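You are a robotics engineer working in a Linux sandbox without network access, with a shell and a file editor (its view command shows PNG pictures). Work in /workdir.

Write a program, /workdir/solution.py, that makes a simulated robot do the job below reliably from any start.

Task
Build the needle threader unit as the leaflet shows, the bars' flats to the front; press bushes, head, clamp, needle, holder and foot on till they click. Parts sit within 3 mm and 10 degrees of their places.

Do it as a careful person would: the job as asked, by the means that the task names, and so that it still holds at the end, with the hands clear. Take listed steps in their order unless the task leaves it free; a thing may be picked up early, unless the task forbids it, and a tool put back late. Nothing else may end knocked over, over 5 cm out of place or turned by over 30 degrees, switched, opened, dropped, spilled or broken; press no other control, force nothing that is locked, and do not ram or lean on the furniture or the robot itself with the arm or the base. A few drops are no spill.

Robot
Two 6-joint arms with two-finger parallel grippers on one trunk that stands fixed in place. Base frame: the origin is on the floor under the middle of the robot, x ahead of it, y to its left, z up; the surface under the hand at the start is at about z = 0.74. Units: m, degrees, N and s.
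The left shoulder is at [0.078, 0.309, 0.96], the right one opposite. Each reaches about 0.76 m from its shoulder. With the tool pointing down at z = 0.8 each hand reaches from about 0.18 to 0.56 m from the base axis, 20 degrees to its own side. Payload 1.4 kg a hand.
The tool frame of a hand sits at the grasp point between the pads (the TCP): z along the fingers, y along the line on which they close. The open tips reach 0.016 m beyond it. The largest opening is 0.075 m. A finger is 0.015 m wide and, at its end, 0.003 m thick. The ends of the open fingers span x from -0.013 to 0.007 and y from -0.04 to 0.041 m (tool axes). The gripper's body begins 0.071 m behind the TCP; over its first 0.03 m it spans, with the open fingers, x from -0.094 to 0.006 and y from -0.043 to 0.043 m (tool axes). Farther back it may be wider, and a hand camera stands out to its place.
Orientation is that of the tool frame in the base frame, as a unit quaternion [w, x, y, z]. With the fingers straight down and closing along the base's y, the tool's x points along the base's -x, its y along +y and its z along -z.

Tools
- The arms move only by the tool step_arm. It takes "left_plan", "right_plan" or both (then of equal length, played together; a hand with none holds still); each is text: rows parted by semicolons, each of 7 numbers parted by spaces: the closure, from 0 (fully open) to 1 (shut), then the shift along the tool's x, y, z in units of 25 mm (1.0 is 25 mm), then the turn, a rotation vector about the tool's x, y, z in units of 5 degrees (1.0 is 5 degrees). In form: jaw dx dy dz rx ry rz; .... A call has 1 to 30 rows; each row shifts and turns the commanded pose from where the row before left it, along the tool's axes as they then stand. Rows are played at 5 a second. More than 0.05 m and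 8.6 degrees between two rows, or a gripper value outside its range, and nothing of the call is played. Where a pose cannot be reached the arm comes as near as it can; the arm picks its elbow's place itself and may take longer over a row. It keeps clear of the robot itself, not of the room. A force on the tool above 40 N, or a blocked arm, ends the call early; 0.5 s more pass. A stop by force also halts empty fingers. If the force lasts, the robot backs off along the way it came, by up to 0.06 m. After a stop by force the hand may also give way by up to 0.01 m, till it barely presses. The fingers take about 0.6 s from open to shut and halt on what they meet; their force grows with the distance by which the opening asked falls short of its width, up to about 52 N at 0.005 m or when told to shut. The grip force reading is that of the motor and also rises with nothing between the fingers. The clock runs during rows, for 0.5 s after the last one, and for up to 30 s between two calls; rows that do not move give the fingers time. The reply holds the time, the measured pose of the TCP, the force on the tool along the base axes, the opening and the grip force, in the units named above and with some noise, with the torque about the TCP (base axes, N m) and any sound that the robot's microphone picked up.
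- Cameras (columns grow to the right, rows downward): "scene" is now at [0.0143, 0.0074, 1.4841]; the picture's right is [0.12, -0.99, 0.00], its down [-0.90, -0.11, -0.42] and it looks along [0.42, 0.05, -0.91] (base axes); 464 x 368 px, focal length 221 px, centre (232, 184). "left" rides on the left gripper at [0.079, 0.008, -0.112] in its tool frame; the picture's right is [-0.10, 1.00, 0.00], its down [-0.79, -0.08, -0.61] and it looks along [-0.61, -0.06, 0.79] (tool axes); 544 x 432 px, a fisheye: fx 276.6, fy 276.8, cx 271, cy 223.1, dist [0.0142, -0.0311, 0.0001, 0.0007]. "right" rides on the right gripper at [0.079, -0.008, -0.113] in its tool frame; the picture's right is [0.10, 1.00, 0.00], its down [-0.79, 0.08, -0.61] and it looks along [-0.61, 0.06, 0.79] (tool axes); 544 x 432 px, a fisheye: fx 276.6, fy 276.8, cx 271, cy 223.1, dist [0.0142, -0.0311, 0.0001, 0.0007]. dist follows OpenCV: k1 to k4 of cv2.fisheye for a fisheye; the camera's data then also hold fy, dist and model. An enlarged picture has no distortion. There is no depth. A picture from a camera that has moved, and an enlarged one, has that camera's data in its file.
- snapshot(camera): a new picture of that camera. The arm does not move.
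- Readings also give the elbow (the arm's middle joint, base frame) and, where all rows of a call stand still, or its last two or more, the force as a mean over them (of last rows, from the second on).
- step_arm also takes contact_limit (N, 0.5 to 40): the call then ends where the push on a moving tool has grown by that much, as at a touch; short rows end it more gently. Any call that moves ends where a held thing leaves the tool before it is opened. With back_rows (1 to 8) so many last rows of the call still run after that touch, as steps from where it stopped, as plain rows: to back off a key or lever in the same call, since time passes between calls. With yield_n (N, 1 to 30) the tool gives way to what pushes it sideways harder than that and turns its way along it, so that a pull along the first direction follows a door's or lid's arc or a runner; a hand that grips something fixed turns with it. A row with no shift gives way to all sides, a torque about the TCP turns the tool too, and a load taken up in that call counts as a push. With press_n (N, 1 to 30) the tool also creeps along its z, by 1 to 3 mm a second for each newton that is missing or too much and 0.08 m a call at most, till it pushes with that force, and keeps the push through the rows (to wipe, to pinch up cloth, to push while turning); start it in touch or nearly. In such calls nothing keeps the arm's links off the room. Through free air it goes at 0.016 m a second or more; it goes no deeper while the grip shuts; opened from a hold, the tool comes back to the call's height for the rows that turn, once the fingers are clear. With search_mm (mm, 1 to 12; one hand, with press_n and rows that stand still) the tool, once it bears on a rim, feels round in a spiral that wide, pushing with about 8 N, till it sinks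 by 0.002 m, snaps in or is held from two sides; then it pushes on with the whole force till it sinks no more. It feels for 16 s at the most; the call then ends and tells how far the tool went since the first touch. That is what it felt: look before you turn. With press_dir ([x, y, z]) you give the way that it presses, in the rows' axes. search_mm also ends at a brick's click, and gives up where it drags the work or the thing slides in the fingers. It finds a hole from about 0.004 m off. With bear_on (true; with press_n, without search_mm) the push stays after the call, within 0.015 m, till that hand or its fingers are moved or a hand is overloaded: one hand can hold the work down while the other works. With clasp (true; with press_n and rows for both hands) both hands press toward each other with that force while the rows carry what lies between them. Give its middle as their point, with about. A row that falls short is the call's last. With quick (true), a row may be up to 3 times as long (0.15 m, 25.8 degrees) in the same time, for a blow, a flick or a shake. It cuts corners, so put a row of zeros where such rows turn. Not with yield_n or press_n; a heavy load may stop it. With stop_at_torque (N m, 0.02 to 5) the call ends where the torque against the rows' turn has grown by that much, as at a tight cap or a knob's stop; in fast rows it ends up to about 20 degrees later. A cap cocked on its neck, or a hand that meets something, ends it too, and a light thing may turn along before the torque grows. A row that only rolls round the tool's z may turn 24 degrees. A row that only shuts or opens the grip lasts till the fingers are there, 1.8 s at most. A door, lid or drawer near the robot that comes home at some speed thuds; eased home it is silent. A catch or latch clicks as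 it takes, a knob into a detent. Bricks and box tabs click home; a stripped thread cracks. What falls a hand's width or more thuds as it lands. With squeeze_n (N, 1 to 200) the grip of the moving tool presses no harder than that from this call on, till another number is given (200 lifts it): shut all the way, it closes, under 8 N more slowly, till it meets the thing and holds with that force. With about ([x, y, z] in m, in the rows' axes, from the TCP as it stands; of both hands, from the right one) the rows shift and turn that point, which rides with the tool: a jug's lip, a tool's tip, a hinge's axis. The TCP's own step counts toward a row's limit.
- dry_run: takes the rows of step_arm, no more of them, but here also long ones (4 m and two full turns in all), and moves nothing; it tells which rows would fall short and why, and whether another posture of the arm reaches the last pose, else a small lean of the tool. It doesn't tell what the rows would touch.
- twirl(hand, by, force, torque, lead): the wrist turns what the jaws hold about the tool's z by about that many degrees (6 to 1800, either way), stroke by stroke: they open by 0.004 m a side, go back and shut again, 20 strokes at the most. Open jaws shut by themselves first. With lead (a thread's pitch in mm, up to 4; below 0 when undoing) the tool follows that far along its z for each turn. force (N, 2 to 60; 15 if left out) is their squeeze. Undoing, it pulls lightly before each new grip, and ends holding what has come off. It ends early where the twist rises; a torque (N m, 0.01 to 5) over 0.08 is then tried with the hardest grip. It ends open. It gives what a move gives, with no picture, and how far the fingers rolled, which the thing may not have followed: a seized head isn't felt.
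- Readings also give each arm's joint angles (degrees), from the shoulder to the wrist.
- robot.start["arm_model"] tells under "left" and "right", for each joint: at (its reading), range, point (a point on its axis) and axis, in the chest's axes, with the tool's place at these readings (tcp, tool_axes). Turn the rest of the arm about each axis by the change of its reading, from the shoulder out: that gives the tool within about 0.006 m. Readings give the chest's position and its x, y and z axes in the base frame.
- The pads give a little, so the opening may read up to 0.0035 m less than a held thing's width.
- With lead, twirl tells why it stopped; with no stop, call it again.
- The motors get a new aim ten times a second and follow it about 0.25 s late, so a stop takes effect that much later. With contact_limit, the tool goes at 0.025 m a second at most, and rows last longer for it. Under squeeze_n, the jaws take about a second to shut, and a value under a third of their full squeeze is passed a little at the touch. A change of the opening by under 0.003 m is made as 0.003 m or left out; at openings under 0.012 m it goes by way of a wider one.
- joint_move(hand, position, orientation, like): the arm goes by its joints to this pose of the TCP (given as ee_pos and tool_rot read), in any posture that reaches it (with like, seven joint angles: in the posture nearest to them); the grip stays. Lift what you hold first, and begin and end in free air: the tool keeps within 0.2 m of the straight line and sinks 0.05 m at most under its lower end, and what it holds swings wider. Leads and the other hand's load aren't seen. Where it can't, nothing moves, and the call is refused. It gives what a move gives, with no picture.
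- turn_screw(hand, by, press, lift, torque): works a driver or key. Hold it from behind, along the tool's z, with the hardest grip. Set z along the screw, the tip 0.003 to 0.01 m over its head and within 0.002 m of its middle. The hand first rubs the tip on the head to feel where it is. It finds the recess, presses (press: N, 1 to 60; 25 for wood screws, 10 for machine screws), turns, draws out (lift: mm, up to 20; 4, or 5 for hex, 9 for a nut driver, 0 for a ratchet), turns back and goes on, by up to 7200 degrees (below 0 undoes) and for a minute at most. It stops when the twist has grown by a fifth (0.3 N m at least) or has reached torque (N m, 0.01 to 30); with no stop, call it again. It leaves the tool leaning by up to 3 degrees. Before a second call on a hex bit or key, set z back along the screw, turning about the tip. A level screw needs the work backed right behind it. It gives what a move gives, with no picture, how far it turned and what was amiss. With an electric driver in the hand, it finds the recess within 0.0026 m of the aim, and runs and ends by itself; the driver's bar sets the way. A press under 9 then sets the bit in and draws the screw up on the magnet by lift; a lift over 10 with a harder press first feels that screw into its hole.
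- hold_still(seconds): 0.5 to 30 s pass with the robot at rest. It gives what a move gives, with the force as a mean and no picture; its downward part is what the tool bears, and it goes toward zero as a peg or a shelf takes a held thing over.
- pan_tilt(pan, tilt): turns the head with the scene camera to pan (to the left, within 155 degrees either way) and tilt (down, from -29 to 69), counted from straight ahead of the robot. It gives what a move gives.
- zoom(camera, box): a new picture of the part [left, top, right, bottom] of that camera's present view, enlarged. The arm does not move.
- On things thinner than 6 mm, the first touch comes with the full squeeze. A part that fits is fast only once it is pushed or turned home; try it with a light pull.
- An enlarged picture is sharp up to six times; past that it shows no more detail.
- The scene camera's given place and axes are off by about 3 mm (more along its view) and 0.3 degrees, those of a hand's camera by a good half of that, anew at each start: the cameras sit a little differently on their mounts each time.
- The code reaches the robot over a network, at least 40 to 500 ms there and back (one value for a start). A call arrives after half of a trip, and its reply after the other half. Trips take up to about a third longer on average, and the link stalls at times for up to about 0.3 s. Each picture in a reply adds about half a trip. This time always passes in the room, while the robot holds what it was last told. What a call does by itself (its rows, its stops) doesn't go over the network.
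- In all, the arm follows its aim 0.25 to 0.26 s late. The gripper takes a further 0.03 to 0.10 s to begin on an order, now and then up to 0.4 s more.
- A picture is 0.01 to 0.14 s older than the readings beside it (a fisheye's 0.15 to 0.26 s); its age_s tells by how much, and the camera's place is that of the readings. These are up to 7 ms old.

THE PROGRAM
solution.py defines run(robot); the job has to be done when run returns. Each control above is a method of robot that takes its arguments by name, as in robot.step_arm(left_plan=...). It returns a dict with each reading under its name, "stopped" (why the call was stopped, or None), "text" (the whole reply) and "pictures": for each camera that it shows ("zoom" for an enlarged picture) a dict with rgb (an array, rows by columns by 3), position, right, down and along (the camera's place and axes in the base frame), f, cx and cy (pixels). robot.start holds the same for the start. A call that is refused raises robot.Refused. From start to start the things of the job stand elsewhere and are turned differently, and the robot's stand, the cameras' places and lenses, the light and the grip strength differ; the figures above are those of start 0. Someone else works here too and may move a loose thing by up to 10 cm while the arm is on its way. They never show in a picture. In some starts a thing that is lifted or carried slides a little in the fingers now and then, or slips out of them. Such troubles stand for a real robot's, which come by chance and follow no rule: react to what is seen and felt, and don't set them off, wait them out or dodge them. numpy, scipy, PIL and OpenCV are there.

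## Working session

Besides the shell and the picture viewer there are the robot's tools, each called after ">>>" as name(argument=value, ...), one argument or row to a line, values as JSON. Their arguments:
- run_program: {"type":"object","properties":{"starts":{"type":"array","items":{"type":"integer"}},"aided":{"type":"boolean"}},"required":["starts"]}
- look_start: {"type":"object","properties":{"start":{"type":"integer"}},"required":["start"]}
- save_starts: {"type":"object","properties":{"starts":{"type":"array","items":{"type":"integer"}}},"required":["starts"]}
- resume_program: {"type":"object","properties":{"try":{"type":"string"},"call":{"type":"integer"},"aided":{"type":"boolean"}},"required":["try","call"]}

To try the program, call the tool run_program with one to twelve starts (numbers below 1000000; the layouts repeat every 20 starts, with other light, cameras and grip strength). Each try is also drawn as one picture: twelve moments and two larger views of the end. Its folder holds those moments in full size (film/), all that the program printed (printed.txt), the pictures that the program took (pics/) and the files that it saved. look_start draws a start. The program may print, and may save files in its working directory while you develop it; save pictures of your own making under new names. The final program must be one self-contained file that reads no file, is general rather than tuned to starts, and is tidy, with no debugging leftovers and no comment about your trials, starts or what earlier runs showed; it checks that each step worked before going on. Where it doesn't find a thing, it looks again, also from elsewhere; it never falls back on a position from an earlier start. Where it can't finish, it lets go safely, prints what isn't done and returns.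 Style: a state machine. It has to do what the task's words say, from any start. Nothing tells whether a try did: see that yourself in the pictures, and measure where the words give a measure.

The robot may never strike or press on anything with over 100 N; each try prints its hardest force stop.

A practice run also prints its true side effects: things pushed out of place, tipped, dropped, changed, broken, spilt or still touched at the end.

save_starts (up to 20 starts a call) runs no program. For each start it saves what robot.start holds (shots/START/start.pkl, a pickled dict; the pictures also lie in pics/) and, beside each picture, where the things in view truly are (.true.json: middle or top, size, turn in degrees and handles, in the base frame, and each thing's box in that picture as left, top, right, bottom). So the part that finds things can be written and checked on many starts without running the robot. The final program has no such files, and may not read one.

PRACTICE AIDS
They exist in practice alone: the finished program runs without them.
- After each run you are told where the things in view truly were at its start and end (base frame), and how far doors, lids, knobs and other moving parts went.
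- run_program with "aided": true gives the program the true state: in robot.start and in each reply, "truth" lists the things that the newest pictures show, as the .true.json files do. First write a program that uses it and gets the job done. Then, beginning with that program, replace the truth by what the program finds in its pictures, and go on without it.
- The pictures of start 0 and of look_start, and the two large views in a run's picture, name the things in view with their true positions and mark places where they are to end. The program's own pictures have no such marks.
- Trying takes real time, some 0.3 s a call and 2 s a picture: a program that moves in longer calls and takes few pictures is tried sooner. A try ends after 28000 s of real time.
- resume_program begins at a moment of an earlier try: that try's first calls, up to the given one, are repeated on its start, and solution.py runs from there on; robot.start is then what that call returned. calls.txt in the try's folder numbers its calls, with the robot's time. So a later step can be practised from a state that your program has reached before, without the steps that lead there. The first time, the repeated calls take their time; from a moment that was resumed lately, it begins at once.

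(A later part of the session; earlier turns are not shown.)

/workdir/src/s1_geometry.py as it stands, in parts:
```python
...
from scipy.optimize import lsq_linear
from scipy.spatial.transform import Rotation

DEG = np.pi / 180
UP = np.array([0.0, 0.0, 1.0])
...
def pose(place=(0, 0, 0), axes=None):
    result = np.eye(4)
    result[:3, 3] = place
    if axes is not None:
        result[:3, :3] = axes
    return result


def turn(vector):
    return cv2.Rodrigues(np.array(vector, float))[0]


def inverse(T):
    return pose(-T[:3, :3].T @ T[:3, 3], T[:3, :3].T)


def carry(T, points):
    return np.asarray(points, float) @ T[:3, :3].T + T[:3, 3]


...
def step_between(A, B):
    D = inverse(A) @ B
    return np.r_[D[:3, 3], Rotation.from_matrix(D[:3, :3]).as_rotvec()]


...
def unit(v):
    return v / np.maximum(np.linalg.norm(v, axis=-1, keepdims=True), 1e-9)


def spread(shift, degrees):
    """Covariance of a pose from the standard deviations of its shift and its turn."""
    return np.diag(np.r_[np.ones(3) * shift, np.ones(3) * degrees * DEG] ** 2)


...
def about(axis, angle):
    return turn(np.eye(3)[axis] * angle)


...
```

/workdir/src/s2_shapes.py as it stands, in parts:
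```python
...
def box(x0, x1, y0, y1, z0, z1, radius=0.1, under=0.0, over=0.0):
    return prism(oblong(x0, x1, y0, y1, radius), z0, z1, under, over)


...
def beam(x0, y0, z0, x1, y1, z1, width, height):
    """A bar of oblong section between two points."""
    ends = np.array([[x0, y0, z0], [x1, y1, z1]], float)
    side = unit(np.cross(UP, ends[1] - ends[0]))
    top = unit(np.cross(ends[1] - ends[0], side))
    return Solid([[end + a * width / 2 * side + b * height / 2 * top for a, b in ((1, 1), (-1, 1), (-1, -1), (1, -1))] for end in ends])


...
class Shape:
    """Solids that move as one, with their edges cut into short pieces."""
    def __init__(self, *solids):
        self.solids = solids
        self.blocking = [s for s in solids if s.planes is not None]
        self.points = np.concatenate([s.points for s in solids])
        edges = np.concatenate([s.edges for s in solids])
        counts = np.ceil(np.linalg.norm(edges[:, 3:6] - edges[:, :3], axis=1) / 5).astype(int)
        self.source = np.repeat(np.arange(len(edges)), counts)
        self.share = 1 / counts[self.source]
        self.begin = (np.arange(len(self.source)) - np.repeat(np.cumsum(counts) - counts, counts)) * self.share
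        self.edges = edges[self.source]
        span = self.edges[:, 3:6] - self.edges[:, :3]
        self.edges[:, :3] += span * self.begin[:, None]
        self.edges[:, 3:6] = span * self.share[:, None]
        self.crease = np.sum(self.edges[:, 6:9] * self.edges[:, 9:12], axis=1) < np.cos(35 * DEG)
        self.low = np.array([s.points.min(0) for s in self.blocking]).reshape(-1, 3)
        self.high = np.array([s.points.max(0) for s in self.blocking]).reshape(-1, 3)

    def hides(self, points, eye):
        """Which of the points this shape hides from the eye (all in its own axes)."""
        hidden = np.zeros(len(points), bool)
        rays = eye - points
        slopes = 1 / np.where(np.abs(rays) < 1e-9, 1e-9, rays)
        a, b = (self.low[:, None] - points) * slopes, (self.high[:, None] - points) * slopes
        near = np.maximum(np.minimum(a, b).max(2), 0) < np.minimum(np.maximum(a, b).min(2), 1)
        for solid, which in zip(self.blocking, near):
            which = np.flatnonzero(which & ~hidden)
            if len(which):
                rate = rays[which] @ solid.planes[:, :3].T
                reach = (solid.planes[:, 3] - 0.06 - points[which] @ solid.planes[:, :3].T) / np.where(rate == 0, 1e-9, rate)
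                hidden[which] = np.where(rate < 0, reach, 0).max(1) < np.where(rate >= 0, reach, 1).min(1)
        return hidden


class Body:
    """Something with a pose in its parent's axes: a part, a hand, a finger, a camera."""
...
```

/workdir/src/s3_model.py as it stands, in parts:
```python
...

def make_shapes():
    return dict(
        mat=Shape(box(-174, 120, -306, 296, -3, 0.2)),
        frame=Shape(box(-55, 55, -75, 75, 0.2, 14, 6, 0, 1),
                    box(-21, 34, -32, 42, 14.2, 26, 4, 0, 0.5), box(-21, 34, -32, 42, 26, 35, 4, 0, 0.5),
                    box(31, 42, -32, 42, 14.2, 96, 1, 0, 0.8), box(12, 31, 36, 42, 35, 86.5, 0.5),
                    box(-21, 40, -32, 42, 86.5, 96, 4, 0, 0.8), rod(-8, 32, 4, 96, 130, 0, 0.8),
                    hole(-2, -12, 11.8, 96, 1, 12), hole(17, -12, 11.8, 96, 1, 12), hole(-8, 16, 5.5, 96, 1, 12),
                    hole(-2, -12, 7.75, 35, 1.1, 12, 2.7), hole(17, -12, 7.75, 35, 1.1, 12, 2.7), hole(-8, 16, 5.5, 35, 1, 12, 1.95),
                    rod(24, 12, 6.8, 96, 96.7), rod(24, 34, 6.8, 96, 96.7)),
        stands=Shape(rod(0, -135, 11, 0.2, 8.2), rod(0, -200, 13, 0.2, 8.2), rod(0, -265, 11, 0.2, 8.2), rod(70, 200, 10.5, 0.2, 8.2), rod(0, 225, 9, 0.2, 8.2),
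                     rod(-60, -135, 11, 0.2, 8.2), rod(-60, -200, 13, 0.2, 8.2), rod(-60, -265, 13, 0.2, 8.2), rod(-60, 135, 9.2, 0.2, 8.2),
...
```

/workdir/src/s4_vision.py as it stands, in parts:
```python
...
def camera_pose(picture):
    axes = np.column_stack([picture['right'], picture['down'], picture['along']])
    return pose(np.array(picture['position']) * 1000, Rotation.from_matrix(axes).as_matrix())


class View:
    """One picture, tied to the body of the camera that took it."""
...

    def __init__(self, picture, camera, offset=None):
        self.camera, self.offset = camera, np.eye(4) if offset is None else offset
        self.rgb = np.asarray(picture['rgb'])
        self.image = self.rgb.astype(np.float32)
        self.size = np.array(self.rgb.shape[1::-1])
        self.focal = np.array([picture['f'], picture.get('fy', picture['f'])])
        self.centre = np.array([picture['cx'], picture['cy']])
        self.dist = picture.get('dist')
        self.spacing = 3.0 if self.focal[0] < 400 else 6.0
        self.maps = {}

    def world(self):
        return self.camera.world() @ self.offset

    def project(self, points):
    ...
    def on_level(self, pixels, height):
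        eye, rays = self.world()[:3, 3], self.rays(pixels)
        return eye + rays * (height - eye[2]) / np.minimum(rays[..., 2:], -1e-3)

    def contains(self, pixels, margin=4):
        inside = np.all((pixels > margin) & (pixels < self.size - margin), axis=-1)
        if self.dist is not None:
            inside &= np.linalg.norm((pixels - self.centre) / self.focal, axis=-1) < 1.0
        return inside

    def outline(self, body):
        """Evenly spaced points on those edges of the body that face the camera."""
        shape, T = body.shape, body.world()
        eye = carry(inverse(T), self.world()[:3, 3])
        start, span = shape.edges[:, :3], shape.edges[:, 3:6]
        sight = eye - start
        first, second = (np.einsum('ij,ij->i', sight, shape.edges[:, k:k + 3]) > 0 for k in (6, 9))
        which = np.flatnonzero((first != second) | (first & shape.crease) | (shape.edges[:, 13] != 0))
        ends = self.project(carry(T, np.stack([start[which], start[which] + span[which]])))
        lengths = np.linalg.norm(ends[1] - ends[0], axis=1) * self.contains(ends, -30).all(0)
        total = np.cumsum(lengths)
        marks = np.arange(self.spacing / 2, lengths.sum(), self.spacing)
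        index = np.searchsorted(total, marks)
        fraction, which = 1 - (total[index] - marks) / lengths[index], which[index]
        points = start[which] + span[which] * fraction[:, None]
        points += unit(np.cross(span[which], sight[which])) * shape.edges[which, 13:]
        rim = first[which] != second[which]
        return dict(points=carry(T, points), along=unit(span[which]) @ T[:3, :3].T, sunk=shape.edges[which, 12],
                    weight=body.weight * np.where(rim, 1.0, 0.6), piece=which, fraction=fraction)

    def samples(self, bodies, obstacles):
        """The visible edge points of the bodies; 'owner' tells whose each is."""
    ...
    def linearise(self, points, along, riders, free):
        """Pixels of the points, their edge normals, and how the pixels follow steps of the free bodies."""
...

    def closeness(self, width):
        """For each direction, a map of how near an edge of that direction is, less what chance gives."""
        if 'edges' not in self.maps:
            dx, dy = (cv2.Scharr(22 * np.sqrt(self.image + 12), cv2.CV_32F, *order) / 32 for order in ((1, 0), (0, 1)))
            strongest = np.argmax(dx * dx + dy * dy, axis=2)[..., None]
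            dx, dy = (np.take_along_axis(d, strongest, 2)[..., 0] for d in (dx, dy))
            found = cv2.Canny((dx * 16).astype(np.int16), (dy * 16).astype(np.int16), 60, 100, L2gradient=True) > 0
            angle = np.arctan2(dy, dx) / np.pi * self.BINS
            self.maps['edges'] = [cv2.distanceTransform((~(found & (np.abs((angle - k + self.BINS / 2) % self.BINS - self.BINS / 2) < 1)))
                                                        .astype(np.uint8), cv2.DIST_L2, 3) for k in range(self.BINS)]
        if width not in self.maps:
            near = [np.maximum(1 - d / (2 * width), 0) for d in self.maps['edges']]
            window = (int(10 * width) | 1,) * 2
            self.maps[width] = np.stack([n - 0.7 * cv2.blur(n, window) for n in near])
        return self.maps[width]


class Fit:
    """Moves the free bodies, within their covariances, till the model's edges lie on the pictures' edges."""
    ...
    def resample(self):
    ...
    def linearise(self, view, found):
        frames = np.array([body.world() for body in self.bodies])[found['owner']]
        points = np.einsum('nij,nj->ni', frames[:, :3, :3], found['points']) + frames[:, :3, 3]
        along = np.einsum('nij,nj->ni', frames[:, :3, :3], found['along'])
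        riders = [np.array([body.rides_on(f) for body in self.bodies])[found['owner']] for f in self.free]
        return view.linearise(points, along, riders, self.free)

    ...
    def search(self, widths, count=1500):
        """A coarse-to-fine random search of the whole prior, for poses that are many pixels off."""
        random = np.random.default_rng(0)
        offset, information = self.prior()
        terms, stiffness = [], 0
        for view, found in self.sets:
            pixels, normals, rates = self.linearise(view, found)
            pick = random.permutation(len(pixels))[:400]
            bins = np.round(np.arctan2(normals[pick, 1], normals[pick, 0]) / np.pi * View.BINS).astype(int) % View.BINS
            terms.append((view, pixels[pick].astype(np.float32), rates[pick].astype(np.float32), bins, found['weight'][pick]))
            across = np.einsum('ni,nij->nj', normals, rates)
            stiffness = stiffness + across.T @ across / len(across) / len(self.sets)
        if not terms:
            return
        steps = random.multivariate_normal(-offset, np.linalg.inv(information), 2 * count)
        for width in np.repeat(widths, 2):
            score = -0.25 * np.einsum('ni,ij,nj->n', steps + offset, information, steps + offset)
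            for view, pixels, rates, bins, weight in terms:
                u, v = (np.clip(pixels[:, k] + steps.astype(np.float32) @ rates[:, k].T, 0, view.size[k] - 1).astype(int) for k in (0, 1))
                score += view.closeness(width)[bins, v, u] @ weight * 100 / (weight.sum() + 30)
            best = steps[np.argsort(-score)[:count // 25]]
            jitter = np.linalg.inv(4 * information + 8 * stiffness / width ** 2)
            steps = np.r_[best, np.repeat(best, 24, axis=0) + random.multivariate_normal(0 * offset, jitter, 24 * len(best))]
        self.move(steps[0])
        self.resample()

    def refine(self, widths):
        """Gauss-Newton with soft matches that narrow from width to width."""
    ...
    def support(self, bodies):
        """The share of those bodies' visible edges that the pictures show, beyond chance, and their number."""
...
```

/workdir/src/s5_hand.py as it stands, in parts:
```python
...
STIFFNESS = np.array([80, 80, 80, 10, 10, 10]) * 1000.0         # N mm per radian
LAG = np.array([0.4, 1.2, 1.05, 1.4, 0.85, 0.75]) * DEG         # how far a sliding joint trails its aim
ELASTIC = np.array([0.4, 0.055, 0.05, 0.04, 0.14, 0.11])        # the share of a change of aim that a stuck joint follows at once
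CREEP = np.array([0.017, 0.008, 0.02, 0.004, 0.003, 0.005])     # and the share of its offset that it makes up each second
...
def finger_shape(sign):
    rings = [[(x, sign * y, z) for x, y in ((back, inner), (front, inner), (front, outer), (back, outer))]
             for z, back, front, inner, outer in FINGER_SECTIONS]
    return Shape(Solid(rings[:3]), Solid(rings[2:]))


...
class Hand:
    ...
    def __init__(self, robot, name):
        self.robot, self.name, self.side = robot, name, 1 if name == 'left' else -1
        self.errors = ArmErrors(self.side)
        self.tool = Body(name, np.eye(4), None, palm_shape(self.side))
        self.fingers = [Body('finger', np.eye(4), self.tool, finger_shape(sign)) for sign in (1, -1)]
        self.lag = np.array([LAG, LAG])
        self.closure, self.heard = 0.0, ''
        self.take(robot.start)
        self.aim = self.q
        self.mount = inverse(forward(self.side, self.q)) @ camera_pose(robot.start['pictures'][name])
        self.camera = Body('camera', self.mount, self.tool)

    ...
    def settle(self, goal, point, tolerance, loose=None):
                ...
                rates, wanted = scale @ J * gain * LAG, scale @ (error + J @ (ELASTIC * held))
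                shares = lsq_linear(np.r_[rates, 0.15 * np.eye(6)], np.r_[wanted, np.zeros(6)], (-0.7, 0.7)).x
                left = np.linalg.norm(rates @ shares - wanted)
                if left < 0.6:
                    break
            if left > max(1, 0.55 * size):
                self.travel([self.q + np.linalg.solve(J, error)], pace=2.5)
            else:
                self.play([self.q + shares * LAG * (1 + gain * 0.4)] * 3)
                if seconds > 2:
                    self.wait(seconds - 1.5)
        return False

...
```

View /tmp/a.png

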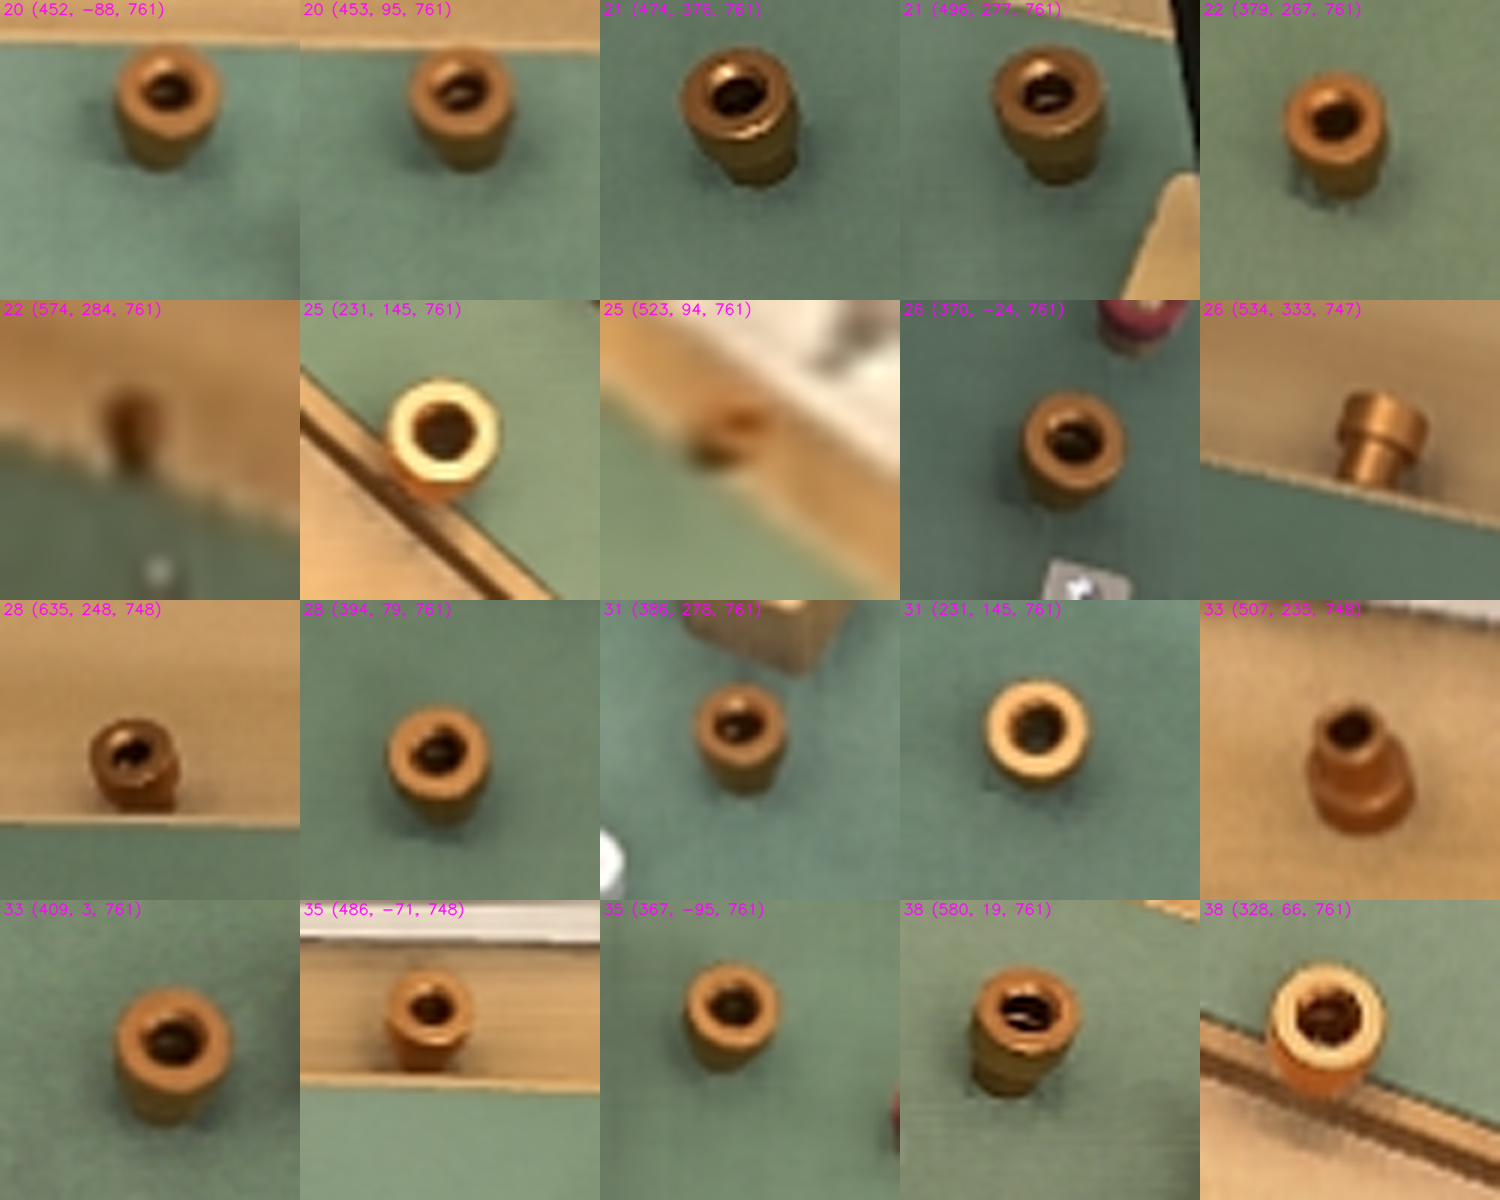

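```bash
cd /workdir; python3 - <<'E'
import re
s=open('src/s5_hand.py').read()
s=s.replace("np.array([0.4, 0.055, 0.05, 0.04, 0.14, 0.11])  ","np.array([0.55, 0.07, 0.06, 0.05, 0.22, 0.14])  ").replace("LAG = np.array([0.4, 1.2, 1.05, 1.4, 0.85, 0.75]) * DEG ","LAG = np.array([0.45, 1.25, 1.1, 1.4, 1.0, 0.8]) * DEG  ")
s=s.replace("self.q + shares * LAG * (1 + gain * 0.4)","self.q + shares * LAG")
open('src/s5_hand.py','w').write(s)
s=open('src/s3_model.py').read()
s=s[:s.index('HOMES = ')]
s=s.replace("mat=Shape(box(-174, 120, -306, 296, -3, 0.2)),","mat=Shape(box(-174, 120, -306, 296, -3, 0.2)),\n        room=Shape(box(-500, 500, -900, 900, -40, TABLE), box(-178, 124, -310, 300, TABLE, -3), beam(215, -40, 20, 335, -40, 280, 560, 30)),")
s=s.replace("def make_shapes():","TABLE = -13.0\nBOARD_HEIGHT = 753.0\n\n\ndef make_shapes():")
s+='''class Part(Body):
    """A part of the unit and how it is handled.

    home and seat: where its origin, the foot of its axis, is on the board and in the frame
    onto: what takes it; entry: the height of its origin when the two first meet
    grip: where the fingers' lowest corner goes; width: what they then hold
    yaws: the directions from which it may be gripped, or None for a round part
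    lift: the rise that frees it from its stand; press: whether it goes home with a click
    """

    def __init__(self, name, home, seat, onto, entry, grip, width, yaws=None, lift=18, press=False):
        super().__init__(name, pose(home or (0, 0, 0)))
        self.home, self.seat, self.onto, self.entry = home, pose(seat), onto, entry
        self.grip, self.width, self.yaws, self.lift, self.press = np.array(grip, float), width, yaws, lift, press
        self.known, self.done = home is not None, False


def make_parts():
    """The parts in the leaflet's order."""
    bar, square, across = range(-32, 33, 8), (0,), (-90, 90)
    return [
        Part('rear bush', None, (17, -12, 87), 'frame', 96, (0, 0, 10.6), 16, press=True),
        Part('front bush', None, (-2, -12, 87), 'frame', 96, (0, 0, 10.6), 16, press=True),
        Part('presser bar', (70, -200, 0.2), (17, -12, 26), 'rear bush', 104, (0, 0, 90), 7, bar, lift=34),
        Part('needle bar', (70, -135, 0.2), (-2, -12, 26), 'front bush', 104, (0, 0, 86), 7, bar, lift=34),
        Part('shaft', (70, 135, 0.2), (-8, 16, 26), 'frame', 96, (0, 0, 78), 4.8, bar, lift=34),
        Part('presser spring', (0, -200, 8.2), (17, -12, 104), 'presser bar', 190.5, (0, 0, 16), 12.5, lift=30),
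        Part('return spring', (70, 200, 8.2), (-8, 16, 96), 'shaft', 143.5, (0, 0, 8), 9.8, lift=25),
        Part('oil ring', (0, -135, 8.2), (-2, -12, 104), 'needle bar', 156.5, (0, 0, 1.3), 14),
        Part('lever', (0, 135, 8.2), (-8, 16, 118), 'shaft', 143.5, (0, 14.75, -1), 42.5, square),
        Part('presser collar', (0, -265, 8.2), (17, -12, 138), 'presser bar', 190.5, (0, 0, 1.3), 14),
        Part('stop collar', (0, 225, 8.2), (-8, 16, 126), 'shaft', 143.5, (0, 0, 1.6), 11),
        Part('head', (-60, 135, 8.2), (-8, 16, 135), 'shaft', 143.5, (0, 0, 2), 8.8, across, press=True),
        Part('clamp', (-60, -135, 8.2), (-2, -12, 148), 'needle bar', 156.5, (0, -6, 6), 25, square, press=True),
        Part('needle', (-120, -135, 0.2), (-2, -12, 157), 'clamp', 166, (0, 0, 11), 2, bar, press=True),
        Part('holder', (-60, -200, 8.2), (17, -12, 182), 'presser bar', 190.5, (0, 0, 2), 12, square, press=True),
        Part('foot', (-60, -265, 8.2), (9.5, -12, 196), 'holder', 201.5, (0, 0, 1.6), 15.6, square, press=True),
    ]
'''
open('src/s3_model.py','w').write(s)
s=open('src/s1_geometry.py').read()
s=s.replace("from scipy.spatial.transform","from scipy.spatial import ConvexHull\nfrom scipy.spatial.transform")
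open('src/s1_geometry.py','w').write(s)
E
cat > src/s6_bench.py <<'E'


# ---------------------------------------------------------------- the bench: where things are, and finding them

def resting_poses(part):
    """The poses in which the part can lie on a level surface at height zero."""
    hulls = [ConvexHull(solid.points) for solid in part.shape.solids if solid.planes is not None or isinstance(solid, Wire)]
    centre = np.average([h.points.mean(0) for h in hulls], axis=0, weights=[h.volume for h in hulls])
    planes = ConvexHull(part.shape.points).equations
    heights = -(planes[:, :3] @ centre + planes[:, 3])
    downs = []
    for k in np.argsort(heights):
        down = planes[k, :3]
        stable = (planes[:, :3] @ (centre + heights[k] * down) + planes[:, 3]).max() < 0.05
        if stable and all(abs(down[2] - d[2]) > 0.25 if part.yaws is None else down @ d < 0.95 for d in downs):
            downs.append(down)
    poses = []
    for down in downs:
        axis = np.cross(down, -UP)
        axes = turn((unit(axis) if np.linalg.norm(axis) > 1e-3 else np.eye(3)[1]) * np.arccos(np.clip(-down[2], -1, 1)))
        poses.append(pose(-axes @ centre * [1, 1, 0] - UP * (part.shape.points @ axes[2]).min(), axes))
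    return poses


def upright(T):
    """The pose with its lean taken out."""
    axis = np.cross(T[:3, 2], UP)
    return pose(T[:3, 3], turn(unit(axis) * np.arccos(np.clip(T[2, 2], -1, 1))) @ T[:3, :3])


class Bench:
    """The board with its stands, the frame and the parts."""

    def __init__(self, robot):
        self.robot = robot
        shapes = make_shapes()
        self.board = Body('board', np.eye(4), None, shapes['mat'], weight=0.3)
        self.stands, self.frame, self.room = (Body(name, np.eye(4), self.board, shapes[name]) for name in ('stands', 'frame', 'room'))
        self.plate = Body('plate', np.eye(4), None, Shape(box(-120, 163, -420, 420, 835, 869)))
        self.parts = make_parts()
        for part in self.parts:
            part.parent, part.shape = self.board, shapes['bush' if 'bush' in part.name else part.name.replace(' ', '_')]
        self.named = {body.name: body for body in self.parts + [self.frame]}

    def things(self, but=None):
        return [self.board, self.stands, self.frame] + [part for part in self.parts if part.known and part is not but]

    def floor(self, place):
        """The height of the board or the table under a point."""
        x, y, _ = carry(inverse(self.board.local), place)
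        return self.board.local[2, 3] + (0.2 if -178 < x < 124 and -310 < y < 300 else TABLE)

    # the head's camera

    def view(self, camera=None, box=None):
        if box is None:
            picture = self.robot.snapshot(camera='scene')['pictures']['scene']
        else:
            picture = self.robot.zoom(camera='scene', box=box)['pictures']['zoom']
        return View(picture, camera or Body('head', camera_pose(picture)))

    def face(self, place):
        self.robot.pan_tilt(pan=np.arctan2(place[1], place[0]) / DEG, tilt=min(np.arctan2(730, np.hypot(*place[:2])) / DEG, 68))

    def close_up(self, whole, place, width):
        return self.view(whole.camera, whole.box_at(place, width, width * 0.79))

    def guess_board(self, view):
        """A rough pose of the board from the green patch that is most like it."""
        red, green, blue = cv2.GaussianBlur(view.image, (0, 0), 1).transpose(2, 0, 1)
        guesses = []
        for limit in np.linspace(-0.04, 0.1, 8):
            count, labels, stats, _ = cv2.connectedComponentsWithStats(((green - red > limit * (green + red)) & (green > 1.1 * blue)).astype(np.uint8))
            for k in np.flatnonzero(stats[1:, cv2.CC_STAT_AREA] > 1500) + 1:
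                points = view.on_level(np.argwhere(labels == k)[:, ::-1] + 0.5, BOARD_HEIGHT)[:, :2].astype(np.float32)
                yaw = ((cv2.minAreaRect(points)[2] + 45) % 90 - 45) * DEG
                (near, right), (far, left) = np.percentile(points @ about(2, yaw)[:2, :2], [0.2, 99.8], axis=0)
                misfit = abs(left - right - 598) + max(far - near - 290, 0.3 * (290 - far + near))
                guesses.append((misfit, pose(about(2, yaw) @ [far - 118, (left + right) / 2 + 5, BOARD_HEIGHT], about(2, yaw))))
        return min(guesses, key=lambda guess: guess[0], default=(np.inf, None))

    def find_board(self):
        for pan, tilt in ((0, 60), (25, 58), (-25, 58), (0, 45)):
            self.robot.pan_tilt(pan=pan, tilt=tilt)
            whole = self.view()
            misfit, guess = self.guess_board(whole)
            if misfit < 80:
                self.board.local, self.board.cov = guess, spread([12, 12, 2], [0.2, 0.2, 2])
                fit = Fit([self.close_up(whole, guess[:3, 3], 170)], self.things(), self.things() + [self.plate], [self.board])
                fit.search([8, 4, 2])
                fit.refine([2, 1.5, 1, 1])
                if fit.support([self.stands, self.frame])[0] > 0.2:
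                    self.board.local = upright(self.board.local)
                    return True
        return False

    # loose parts

    def strangers(self, view, others):
        """Pixels at which something lies that the model does not explain, the most marked first."""
        smooth = cv2.GaussianBlur(view.rgb, (0, 0), 0.8)
        change = np.log(smooth + 15.0) - np.log(cv2.medianBlur(smooth, 2 * int(view.focal[0] / 36) + 1) + 15.0)
        light = change.mean(2)
        mask = (np.maximum(np.abs(light) / 0.3, np.linalg.norm(change - light[..., None], axis=2) / 0.16) > 1).astype(np.uint8)
        for body in others + self.things()[1:] + [self.plate]:
            for solid in body.shape.solids:
                outline = cv2.convexHull(view.project(carry(body.world(), solid.points)).clip(-3000, 3000).astype(np.int32))
                cv2.polylines(cv2.fillConvexPoly(mask, outline, 0), [outline], True, 0, 4)
        for solid in self.board.shape.solids[0], self.room.shape.solids[1]:
            for ring in solid.points.reshape(2, -1, 3):
                cv2.polylines(mask, [view.project(carry(self.board.local, ring)).astype(np.int32)], True, 0, 5)
        _, _, stats, centres = cv2.connectedComponentsWithStats(cv2.morphologyEx(mask, cv2.MORPH_CLOSE, np.ones((5, 5), np.uint8)))
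        areas = stats[1:, cv2.CC_STAT_AREA] * (1000 / view.focal[0]) ** 2
        return [centres[k + 1] + 0.5 for k in np.argsort(-areas) if 20 < areas[k] < 2500]

    def match(self, part, view, place, radius, others):
        """Lays the part, within radius of the place, in the resting pose that fits the picture best; gives how well."""
        around = others + [body for body in self.things(part) if body is self.board or body.shape.reaches(body.world(), place, 110)]
        part.parent, part.cov = None, spread(1.5, 6)
        grid = np.mgrid[-1:1:17j, -1:1:17j, 0:1].reshape(3, -1).T * radius
        width = max(round(np.ptp(view.project(place + grid[:2]), axis=0).max()), 2)
        trials = []
        for rest in resting_poses(part):
            for yaw in range(0, 1 if part.yaws is None and abs(rest[2, 2]) > 0.99 else 360, 15):
                part.local = pose((*place[:2], self.floor(place)), about(2, yaw * DEG)) @ rest
                found = view.samples([part], [part] + around)
                if len(found['owner']) > 8:
                    pixels, normals, _ = view.linearise(found['points'], found['along'], [], [])
                    shifts = view.project(place + grid) - view.project(place)
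                    u, v = np.clip(pixels + shifts[:, None], 0, view.size - 1).astype(int).transpose(2, 0, 1)
                    scores = view.closeness(width)[View.bins(normals), v, u] @ found['weight'] / (found['weight'].sum() + 10)
                    trials.append((scores.max(), pose(grid[scores.argmax()]) @ part.local))
        results = [(0, part.local)]
        for _, part.local in sorted(trials, key=lambda trial: -trial[0])[:6]:
            part.cov = lying_spread(part.local, radius / 8, 6)
            fit = Fit([view], [part], [part] + around, [part])
            fit.refine([width, width / 2 + 0.5, 1.5, 1])
            fit.resample()
            share, count = fit.support([part])
            results.append((share * count / (count + 15), part.local))
        quality, part.local = max(results, key=lambda result: result[0])
        return quality

    def scan(self, part, others):
        """Looks the board and the table round it over for a loose part; gives its likely poses with their quality."""
        self.face(self.board.local[:3, 3])
        whole = self.view()
        whole.camera.cov = spread(4, 0.4)
        views = [self.close_up(whole, carry(self.board.local, (x, y, 0)), 110) for x in (-110, 100) for y in (-235, 0, 235)]
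        fit = Fit(views, self.things(part), self.things(part) + others + [self.plate], [whole.camera])
        fit.search([6, 3])
        fit.refine([2, 1.5, 1, 1])
        finds = []
        for view in views:
            for pixel in self.strangers(view, others)[:12]:
                place = view.on_level(pixel, self.floor(view.on_level(pixel, BOARD_HEIGHT)) + 7)
                x, y, _ = carry(inverse(self.board.local), place)
                if -260 < x < 200 and abs(y) < 400 and view.contains(pixel, 12) and ('bush' not in part.name or bronze(view, pixel)):
                    finds.append((self.match(part, view, place, 8, others), part.local))
        finds.sort(key=lambda find: -find[0])
        return [find for k, find in enumerate(finds) if all(np.linalg.norm(find[1][:3, 3] - better[:3, 3]) > 22 for _, better in finds[:k])]


def lying_spread(T, shift, degrees):
    """The covariance, in its own axes, of a pose that is only free to slide and swivel on a level surface."""
    back = block_diag(T[:3, :3].T, T[:3, :3].T)
    return back @ spread([shift, shift, 0.3], [1.5, 1.5, degrees]) @ back.T


def bronze(view, pixel):
    red, green, blue = cv2.getRectSubPix(view.image, (15, 15), tuple(pixel)).transpose(2, 0, 1)
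    return np.mean((red > 1.12 * green) & (green > 1.45 * blue)) > 0.25
E
python3 - <<'E'
s=open('/workdir/src/s4_vision.py').read()
s=s.replace('''    def outline(self, body):''','''    def box_at(self, place, width, height):
        """The box of that size round a point, for an enlargement."""
        size = np.array([width, height])
        corner = np.clip(self.project(place) - size / 2, 0, self.size - size)
        return [int(v) for v in (*corner, *(corner.astype(int) + size))]

    def outline(self, body):''')
s=s.replace('''    def closeness(self, width):''','''    @staticmethod
    def bins(normals):
        return np.round(np.arctan2(normals[:, 1], normals[:, 0]) / np.pi * View.BINS).astype(int) % View.BINS

    def closeness(self, width):''')
s=s.replace("bins = np.round(np.arctan2(normals[pick, 1], normals[pick, 0]) / np.pi * View.BINS).astype(int) % View.BINS","bins = View.bins(normals[pick])")
s=s.replace("def __init__(self, picture, camera, offset=None):\n        self.camera, self.offset = camera, np.eye(4) if offset is None else offset","def __init__(self, picture, camera, offset=None):\n        self.camera, self.offset = camera, np.eye(4) if offset is None else offset")
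open('/workdir/src/s4_vision.py','w').write(s)
s=open('/workdir/src/s2_shapes.py').read()
s=s.replace('''    def hides(self, points, eye):''','''    def reaches(self, T, place, distance):
        """Whether the shape's bounds, at pose T, come that near to the place."""
        local = carry(inverse(T), place)
        return np.linalg.norm(local - np.clip(local, *self.bounds)) < distance

    def hides(self, points, eye):''')
s=s.replace("        edges = np.concatenate([s.edges for s in solids])\n","        self.bounds = self.points.min(0), self.points.max(0)\n        edges = np.concatenate([s.edges for s in solids])\n")
open('/workdir/src/s2_shapes.py','w').write(s)
E
cat > /tmp/t.py <<'E'
import sys; sys.path.insert(0,'/workdir/dev')
from ld import *
B={20:[(452,-88,761),(453,95,761)],21:[(474,376,761),(496,277,761)],26:[(370,-24,761),(534,333,747)],28:[(635,248,748),(394,79,761)],31:[(386,278,761),(231,145,761)],33:[(507,235,748),(409,3,761)],35:[(486,-71,748),(367,-95,761)],38:[(580,19,761),(328,66,761)],22:[],25:[]}
for s in B:
    P=pickle.load(open(f'runs/016_start{s}/pics.pkl','rb')); b=Bench(None)
    m,g=b.guess_board(View(P['whole'],Body('c',camera_pose(P['whole'])))); print(s,round(m),g[:3,3],np.arctan2(g[1,0],g[0,0])/DEG)
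    if not B[s]: continue
    b.board.local=g; b.board.cov=spread([12,12,2],[.2,.2,2]); cam=Body('c',camera_pose(P['whole2'])); tiles=[View(p,cam) for p in list(P.values())[2:8]]
    f=Fit(tiles,b.things(),b.things()+[b.plate],[b.board]); f.search([12,6,3]); f.refine([2,1.5,1,1]); print('  ',b.board.local[:3,3],f.support([b.stands,b.frame])); b.board.local=upright(b.board.local)
    it=iter([None]+tiles)
    b.face=lambda p:0; b.view=lambda *a: View(P['whole2'],cam); b.close_up=lambda *a,it=iter(tiles): next(it)
    t=time.time(); r=b.scan(b.parts[0],[])
    print('  ',[(round(q,2),carry(T,(0,0,8.5)).round().tolist(),round(T[2,2],2)) for q,T in r],B[s],round(time.time()-t,1))
    for side in ('left','right'):
        tool=Body('t',np.eye(4)); cam2=Body('c',P[side,45][1],tool); cam2.cov=spread([1.5,1.5,3],0.25)
        for gap in (45,14):
            g,m,p=P[side,gap]; F=[Body('f',pose((0,sg*g/2,0)),tool,finger_shape(sg)) for sg in (1,-1)]; cam2.local=m
            f=Fit([View(p,cam2)],F,F,[cam2]); f.search([8,4]); f.refine([3,2,1.5,1,1]); print('     ',side,g,step_between(m,cam2.local)*[1,1,1,57,57,57],np.round(f.support(F),2),end='')
        print()
E
OMP_NUM_THREADS=1 python3 /tmp/t.py 2>&1 | sed 's/np.float64//g'
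```

```text
20 4 [351.45   6.57 753.  ] -0.02751922607421875
   [354.88   2.3  752.91] ((0.6730610310867424), np.int64(2098))
   [((0.45), [457.0, -91.0, 762.0], (1.0)), ((0.44), [458.0, 92.0, 762.0], (1.0)), ((0.18), [194.0, 318.0, 747.0], (0.26)), ((0.15), [323.0, 310.0, 747.0], (0.27))] [(452, -88, 761), (453, 95, 761)] 1.1
      left 45.0 [-1.49  0.07  3.39  0.24  0.57 -0.16] [  0.34 444.  ]      left 14.1 [ 0.23  0.14  3.41  0.3  -0.09  0.27] [  0.35 577.  ]
      right 45.0 [ 1.15 -0.09  4.2   0.31 -0.38  0.19] [  0.39 444.  ]      right 14.1 [ 0.67  0.94  1.62  0.52 -0.21  0.03] [  0.34 577.  ]
21 7 [396.04 107.59 753.  ] 0.41157895326614385
   [399.95 102.52 759.52] ((0.6513512945279152), np.int64(2351))
   [((0.5), [495.0, 275.0, 768.0], (1.0)), ((0.47), [473.0, 374.0, 768.0], (1.0)), ((0.23), [219.0, -13.0, 767.0], (0.26)), ((0.19), [523.0, 209.0, 758.0], (-0.7)), ((0.13), [308.0, 409.0, 754.0], (0.27))] [(474, 376, 761), (496, 277, 761)] 1.0
      left 45.0 [-1.02 -0.9   0.88  0.26  0.43 -0.32] [  0.37 439.  ]      left 14.0 [ 0.41 -0.7   0.97  0.35 -0.1   0.05] [  0.39 566.  ]
      right 45.0 [ 0.63 -1.66 -0.63  0.3  -0.6   0.32] [  0.37 434.  ]      right 14.0 [ 0.43 -2.33  0.72  0.12 -0.54  0.58] [  0.34 520.  ]
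26 5 [391.14 106.01 753.  ] 0.027339844033122063
   [399.89 101.26 750.49] ((0.6771337667688545), np.int64(2780))
   [((0.56), [369.0, -28.0, 759.0], (1.0)), ((0.33), [535.0, 328.0, 745.0], (0.27)), ((0.06), [308.0, 411.0, 749.0], (-0.71)), ((0.06), [473.0, -90.0, 758.0], (0.26))] [(370, -24, 761), (534, 333, 747)] 1.2
      left 45.0 [-1.75 -0.66  0.23  0.19  0.44 -0.33] [  0.35 439.  ]      left 14.0 [ 0.07 -0.52  0.56  0.28 -0.25  0.15] [  0.37 567.  ]
      right 45.0 [ 1.39  1.59 -1.41  0.15 -0.42  0.04] [  0.38 444.  ]      right 14.0 [ 0.14  1.75 -1.12  0.19  0.05 -0.08] [  0.33 571.  ]
28 4 [489.72  10.84 753.  ] 0.3515233099460601
   [496.28   6.11 750.44] ((0.6816830448276151), np.int64(2846))
   [((0.58), [390.0, 79.0, 759.0], (1.0)), ((0.37), [630.0, 249.0, 746.0], (1.0)), ((0.33), [263.0, 399.0, 745.0], (0.27)), ((0.25), [261.0, 362.0, 745.0], (0.0)), ((0.19), [266.0, -232.0, 745.0], (0.27)), ((0.17), [265.0, -169.0, 745.0], (0.27)), ((0.17), [632.0, -229.0, 749.0], (-0.71)), ((0.15), [630.0, -154.0, 749.0], (-0.71)), ((0.11), [402.0, 321.0, 749.0], (-0.7)), ((0.05), [629.0, -86.0, 749.0], (-0.71))] [(635, 248, 748), (394, 79, 761)] 1.6
      left 44.900000000000006 [-0.83  1.24 -0.11  0.09  0.62 -0.19] [  0.37 442.  ]      left 13.899999999999999 [0.68 1.49 0.31 0.21 0.05 0.11] [  0.35 538.  ]
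      right 44.900000000000006 [ 0.74 -0.06 -1.19  0.07 -0.31  0.09] [  0.4 439. ]      right 13.899999999999999 [ 0.65 -0.19 -1.29 -0.05 -0.3   0.35] [  0.35 534.  ]
31 4 [347.54 161.06 753.  ] 0.08554093539714815
   [350.77 156.62 749.2 ] ((0.6925476846328124), np.int64(2824))
   [((0.62), [232.0, 147.0, 758.0], (1.0)), ((0.49), [387.0, 279.0, 758.0], (1.0)), ((0.17), [198.0, 469.0, 748.0], (-0.71)), ((0.12), [486.0, 64.0, 747.0], (-0.71))] [(386, 278, 761), (231, 145, 761)] 1.4
      left 44.900000000000006 [-0.91 -0.72  3.05  0.06  0.47 -0.29] [  0.39 439.  ]      left 14.1 [ 0.22 -0.29  2.45  0.21  0.05 -0.06] [  0.34 527.  ]
      right 44.900000000000006 [ 0.61  1.29  0.07  0.1  -0.1   0.01] [  0.35 443.  ]      right 14.1 [-0.39  1.09  0.27  0.02  0.28 -0.31] [  0.39 574.  ]
33 7 [338.7  107.82 753.  ] 0.1193527951836586
   [344.54 101.63 757.47] ((0.66422866390755), np.int64(2324))
   [((0.51), [403.0, -0.0, 766.0], (1.0)), ((0.44), [499.0, 230.0, 756.0], (-0.71)), ((0.21), [480.0, -111.0, 752.0], (-0.0)), ((0.16), [190.0, 408.0, 752.0], (0.27)), ((0.14), [460.0, 403.0, 756.0], (-0.71))] [(507, 235, 748), (409, 3, 761)] 1.1
      left 45.0 [-2.12 -1.02  3.24  0.21  0.5  -0.29] [  0.37 438.  ]      left 14.0 [-0.26 -0.83  3.51  0.32 -0.21  0.22] [  0.38 571.  ]
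      right 45.0 [ 2.87  0.12 -2.28  0.13 -0.5   0.3 ] [  0.41 440.  ]      right 14.0 [ 1.68  0.15 -1.92  0.13 -0.06  0.13] [  0.35 568.  ]
35 4 [346.92  12.1  753.  ] -0.11348724365234378
   [354.41   7.97 750.73] ((0.7284117797511244), np.int64(2766))
   [((0.57), [371.0, -92.0, 759.0], (1.0)), ((0.33), [490.0, -68.0, 746.0], (1.0)), ((0.29), [494.0, -229.0, 746.0], (0.0)), ((0.25), [542.0, 133.0, 746.0], (0.0)), ((0.19), [511.0, -115.0, 749.0], (-0.71)), ((0.16), [200.0, 314.0, 745.0], (0.27)), ((0.07), [486.0, 100.0, 749.0], (-0.71))] [(486, -71, 748), (367, -95, 761)] 1.4
      left 44.900000000000006 [-0.11  0.14 -0.48 -0.05 -0.23  0.28] [  0.34 438.  ]      left 13.899999999999999 [-0.45  0.66 -0.24  0.19 -0.11  0.38] [  0.37 570.  ]
      right 44.900000000000006 [ 0.49  0.52 -0.03  0.15 -0.41  0.19] [  0.43 442.  ]      right 13.899999999999999 [ 0.07  0.67  0.07  0.17 -0.27  0.34] [  0.35 531.  ]
38 4 [494.54 113.24 753.  ] 0.27379730343818665
   [499.95 109.4  750.97] ((0.7502038847125386), np.int64(1591))
   [((0.52), [580.0, 24.0, 760.0], (1.0)), ((0.5), [328.0, 70.0, 760.0], (1.0)), ((0.37), [267.0, 473.0, 745.0], (0.27)), ((0.25), [269.0, -211.0, 745.0], (0.27)), ((0.25), [269.0, -120.0, 745.0], (0.27)), ((0.19), [676.0, 74.0, 749.0], (-0.71)), ((0.15), [266.0, 421.0, 746.0], (-0.01)), ((0.14), [616.0, 416.0, 745.0], (0.27)), ((0.09), [258.0, 416.0, 746.0], (0.0))] [(580, 19, 761), (328, 66, 761)] 1.3
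      left 45.0 [-0.99  0.44  1.79  0.25  0.46 -0.33] [  0.37 442.  ]      left 14.1 [-0.39  1.17  0.29  0.49  0.26 -0.13] [  0.34 571.  ]
      right 45.0 [ 0.66 -1.88  1.42  0.04 -0.38  0.28] [  0.41 442.  ]      right 14.1 [ 0.44 -0.55 -0.96  0.43 -0.32  0.22] [  0.32 561.  ]
22 4 [445.26  60.32 753.  ] 0.15052279829978943
25 3 [393.97  10.53 753.  ] 0.7340956926345825
```

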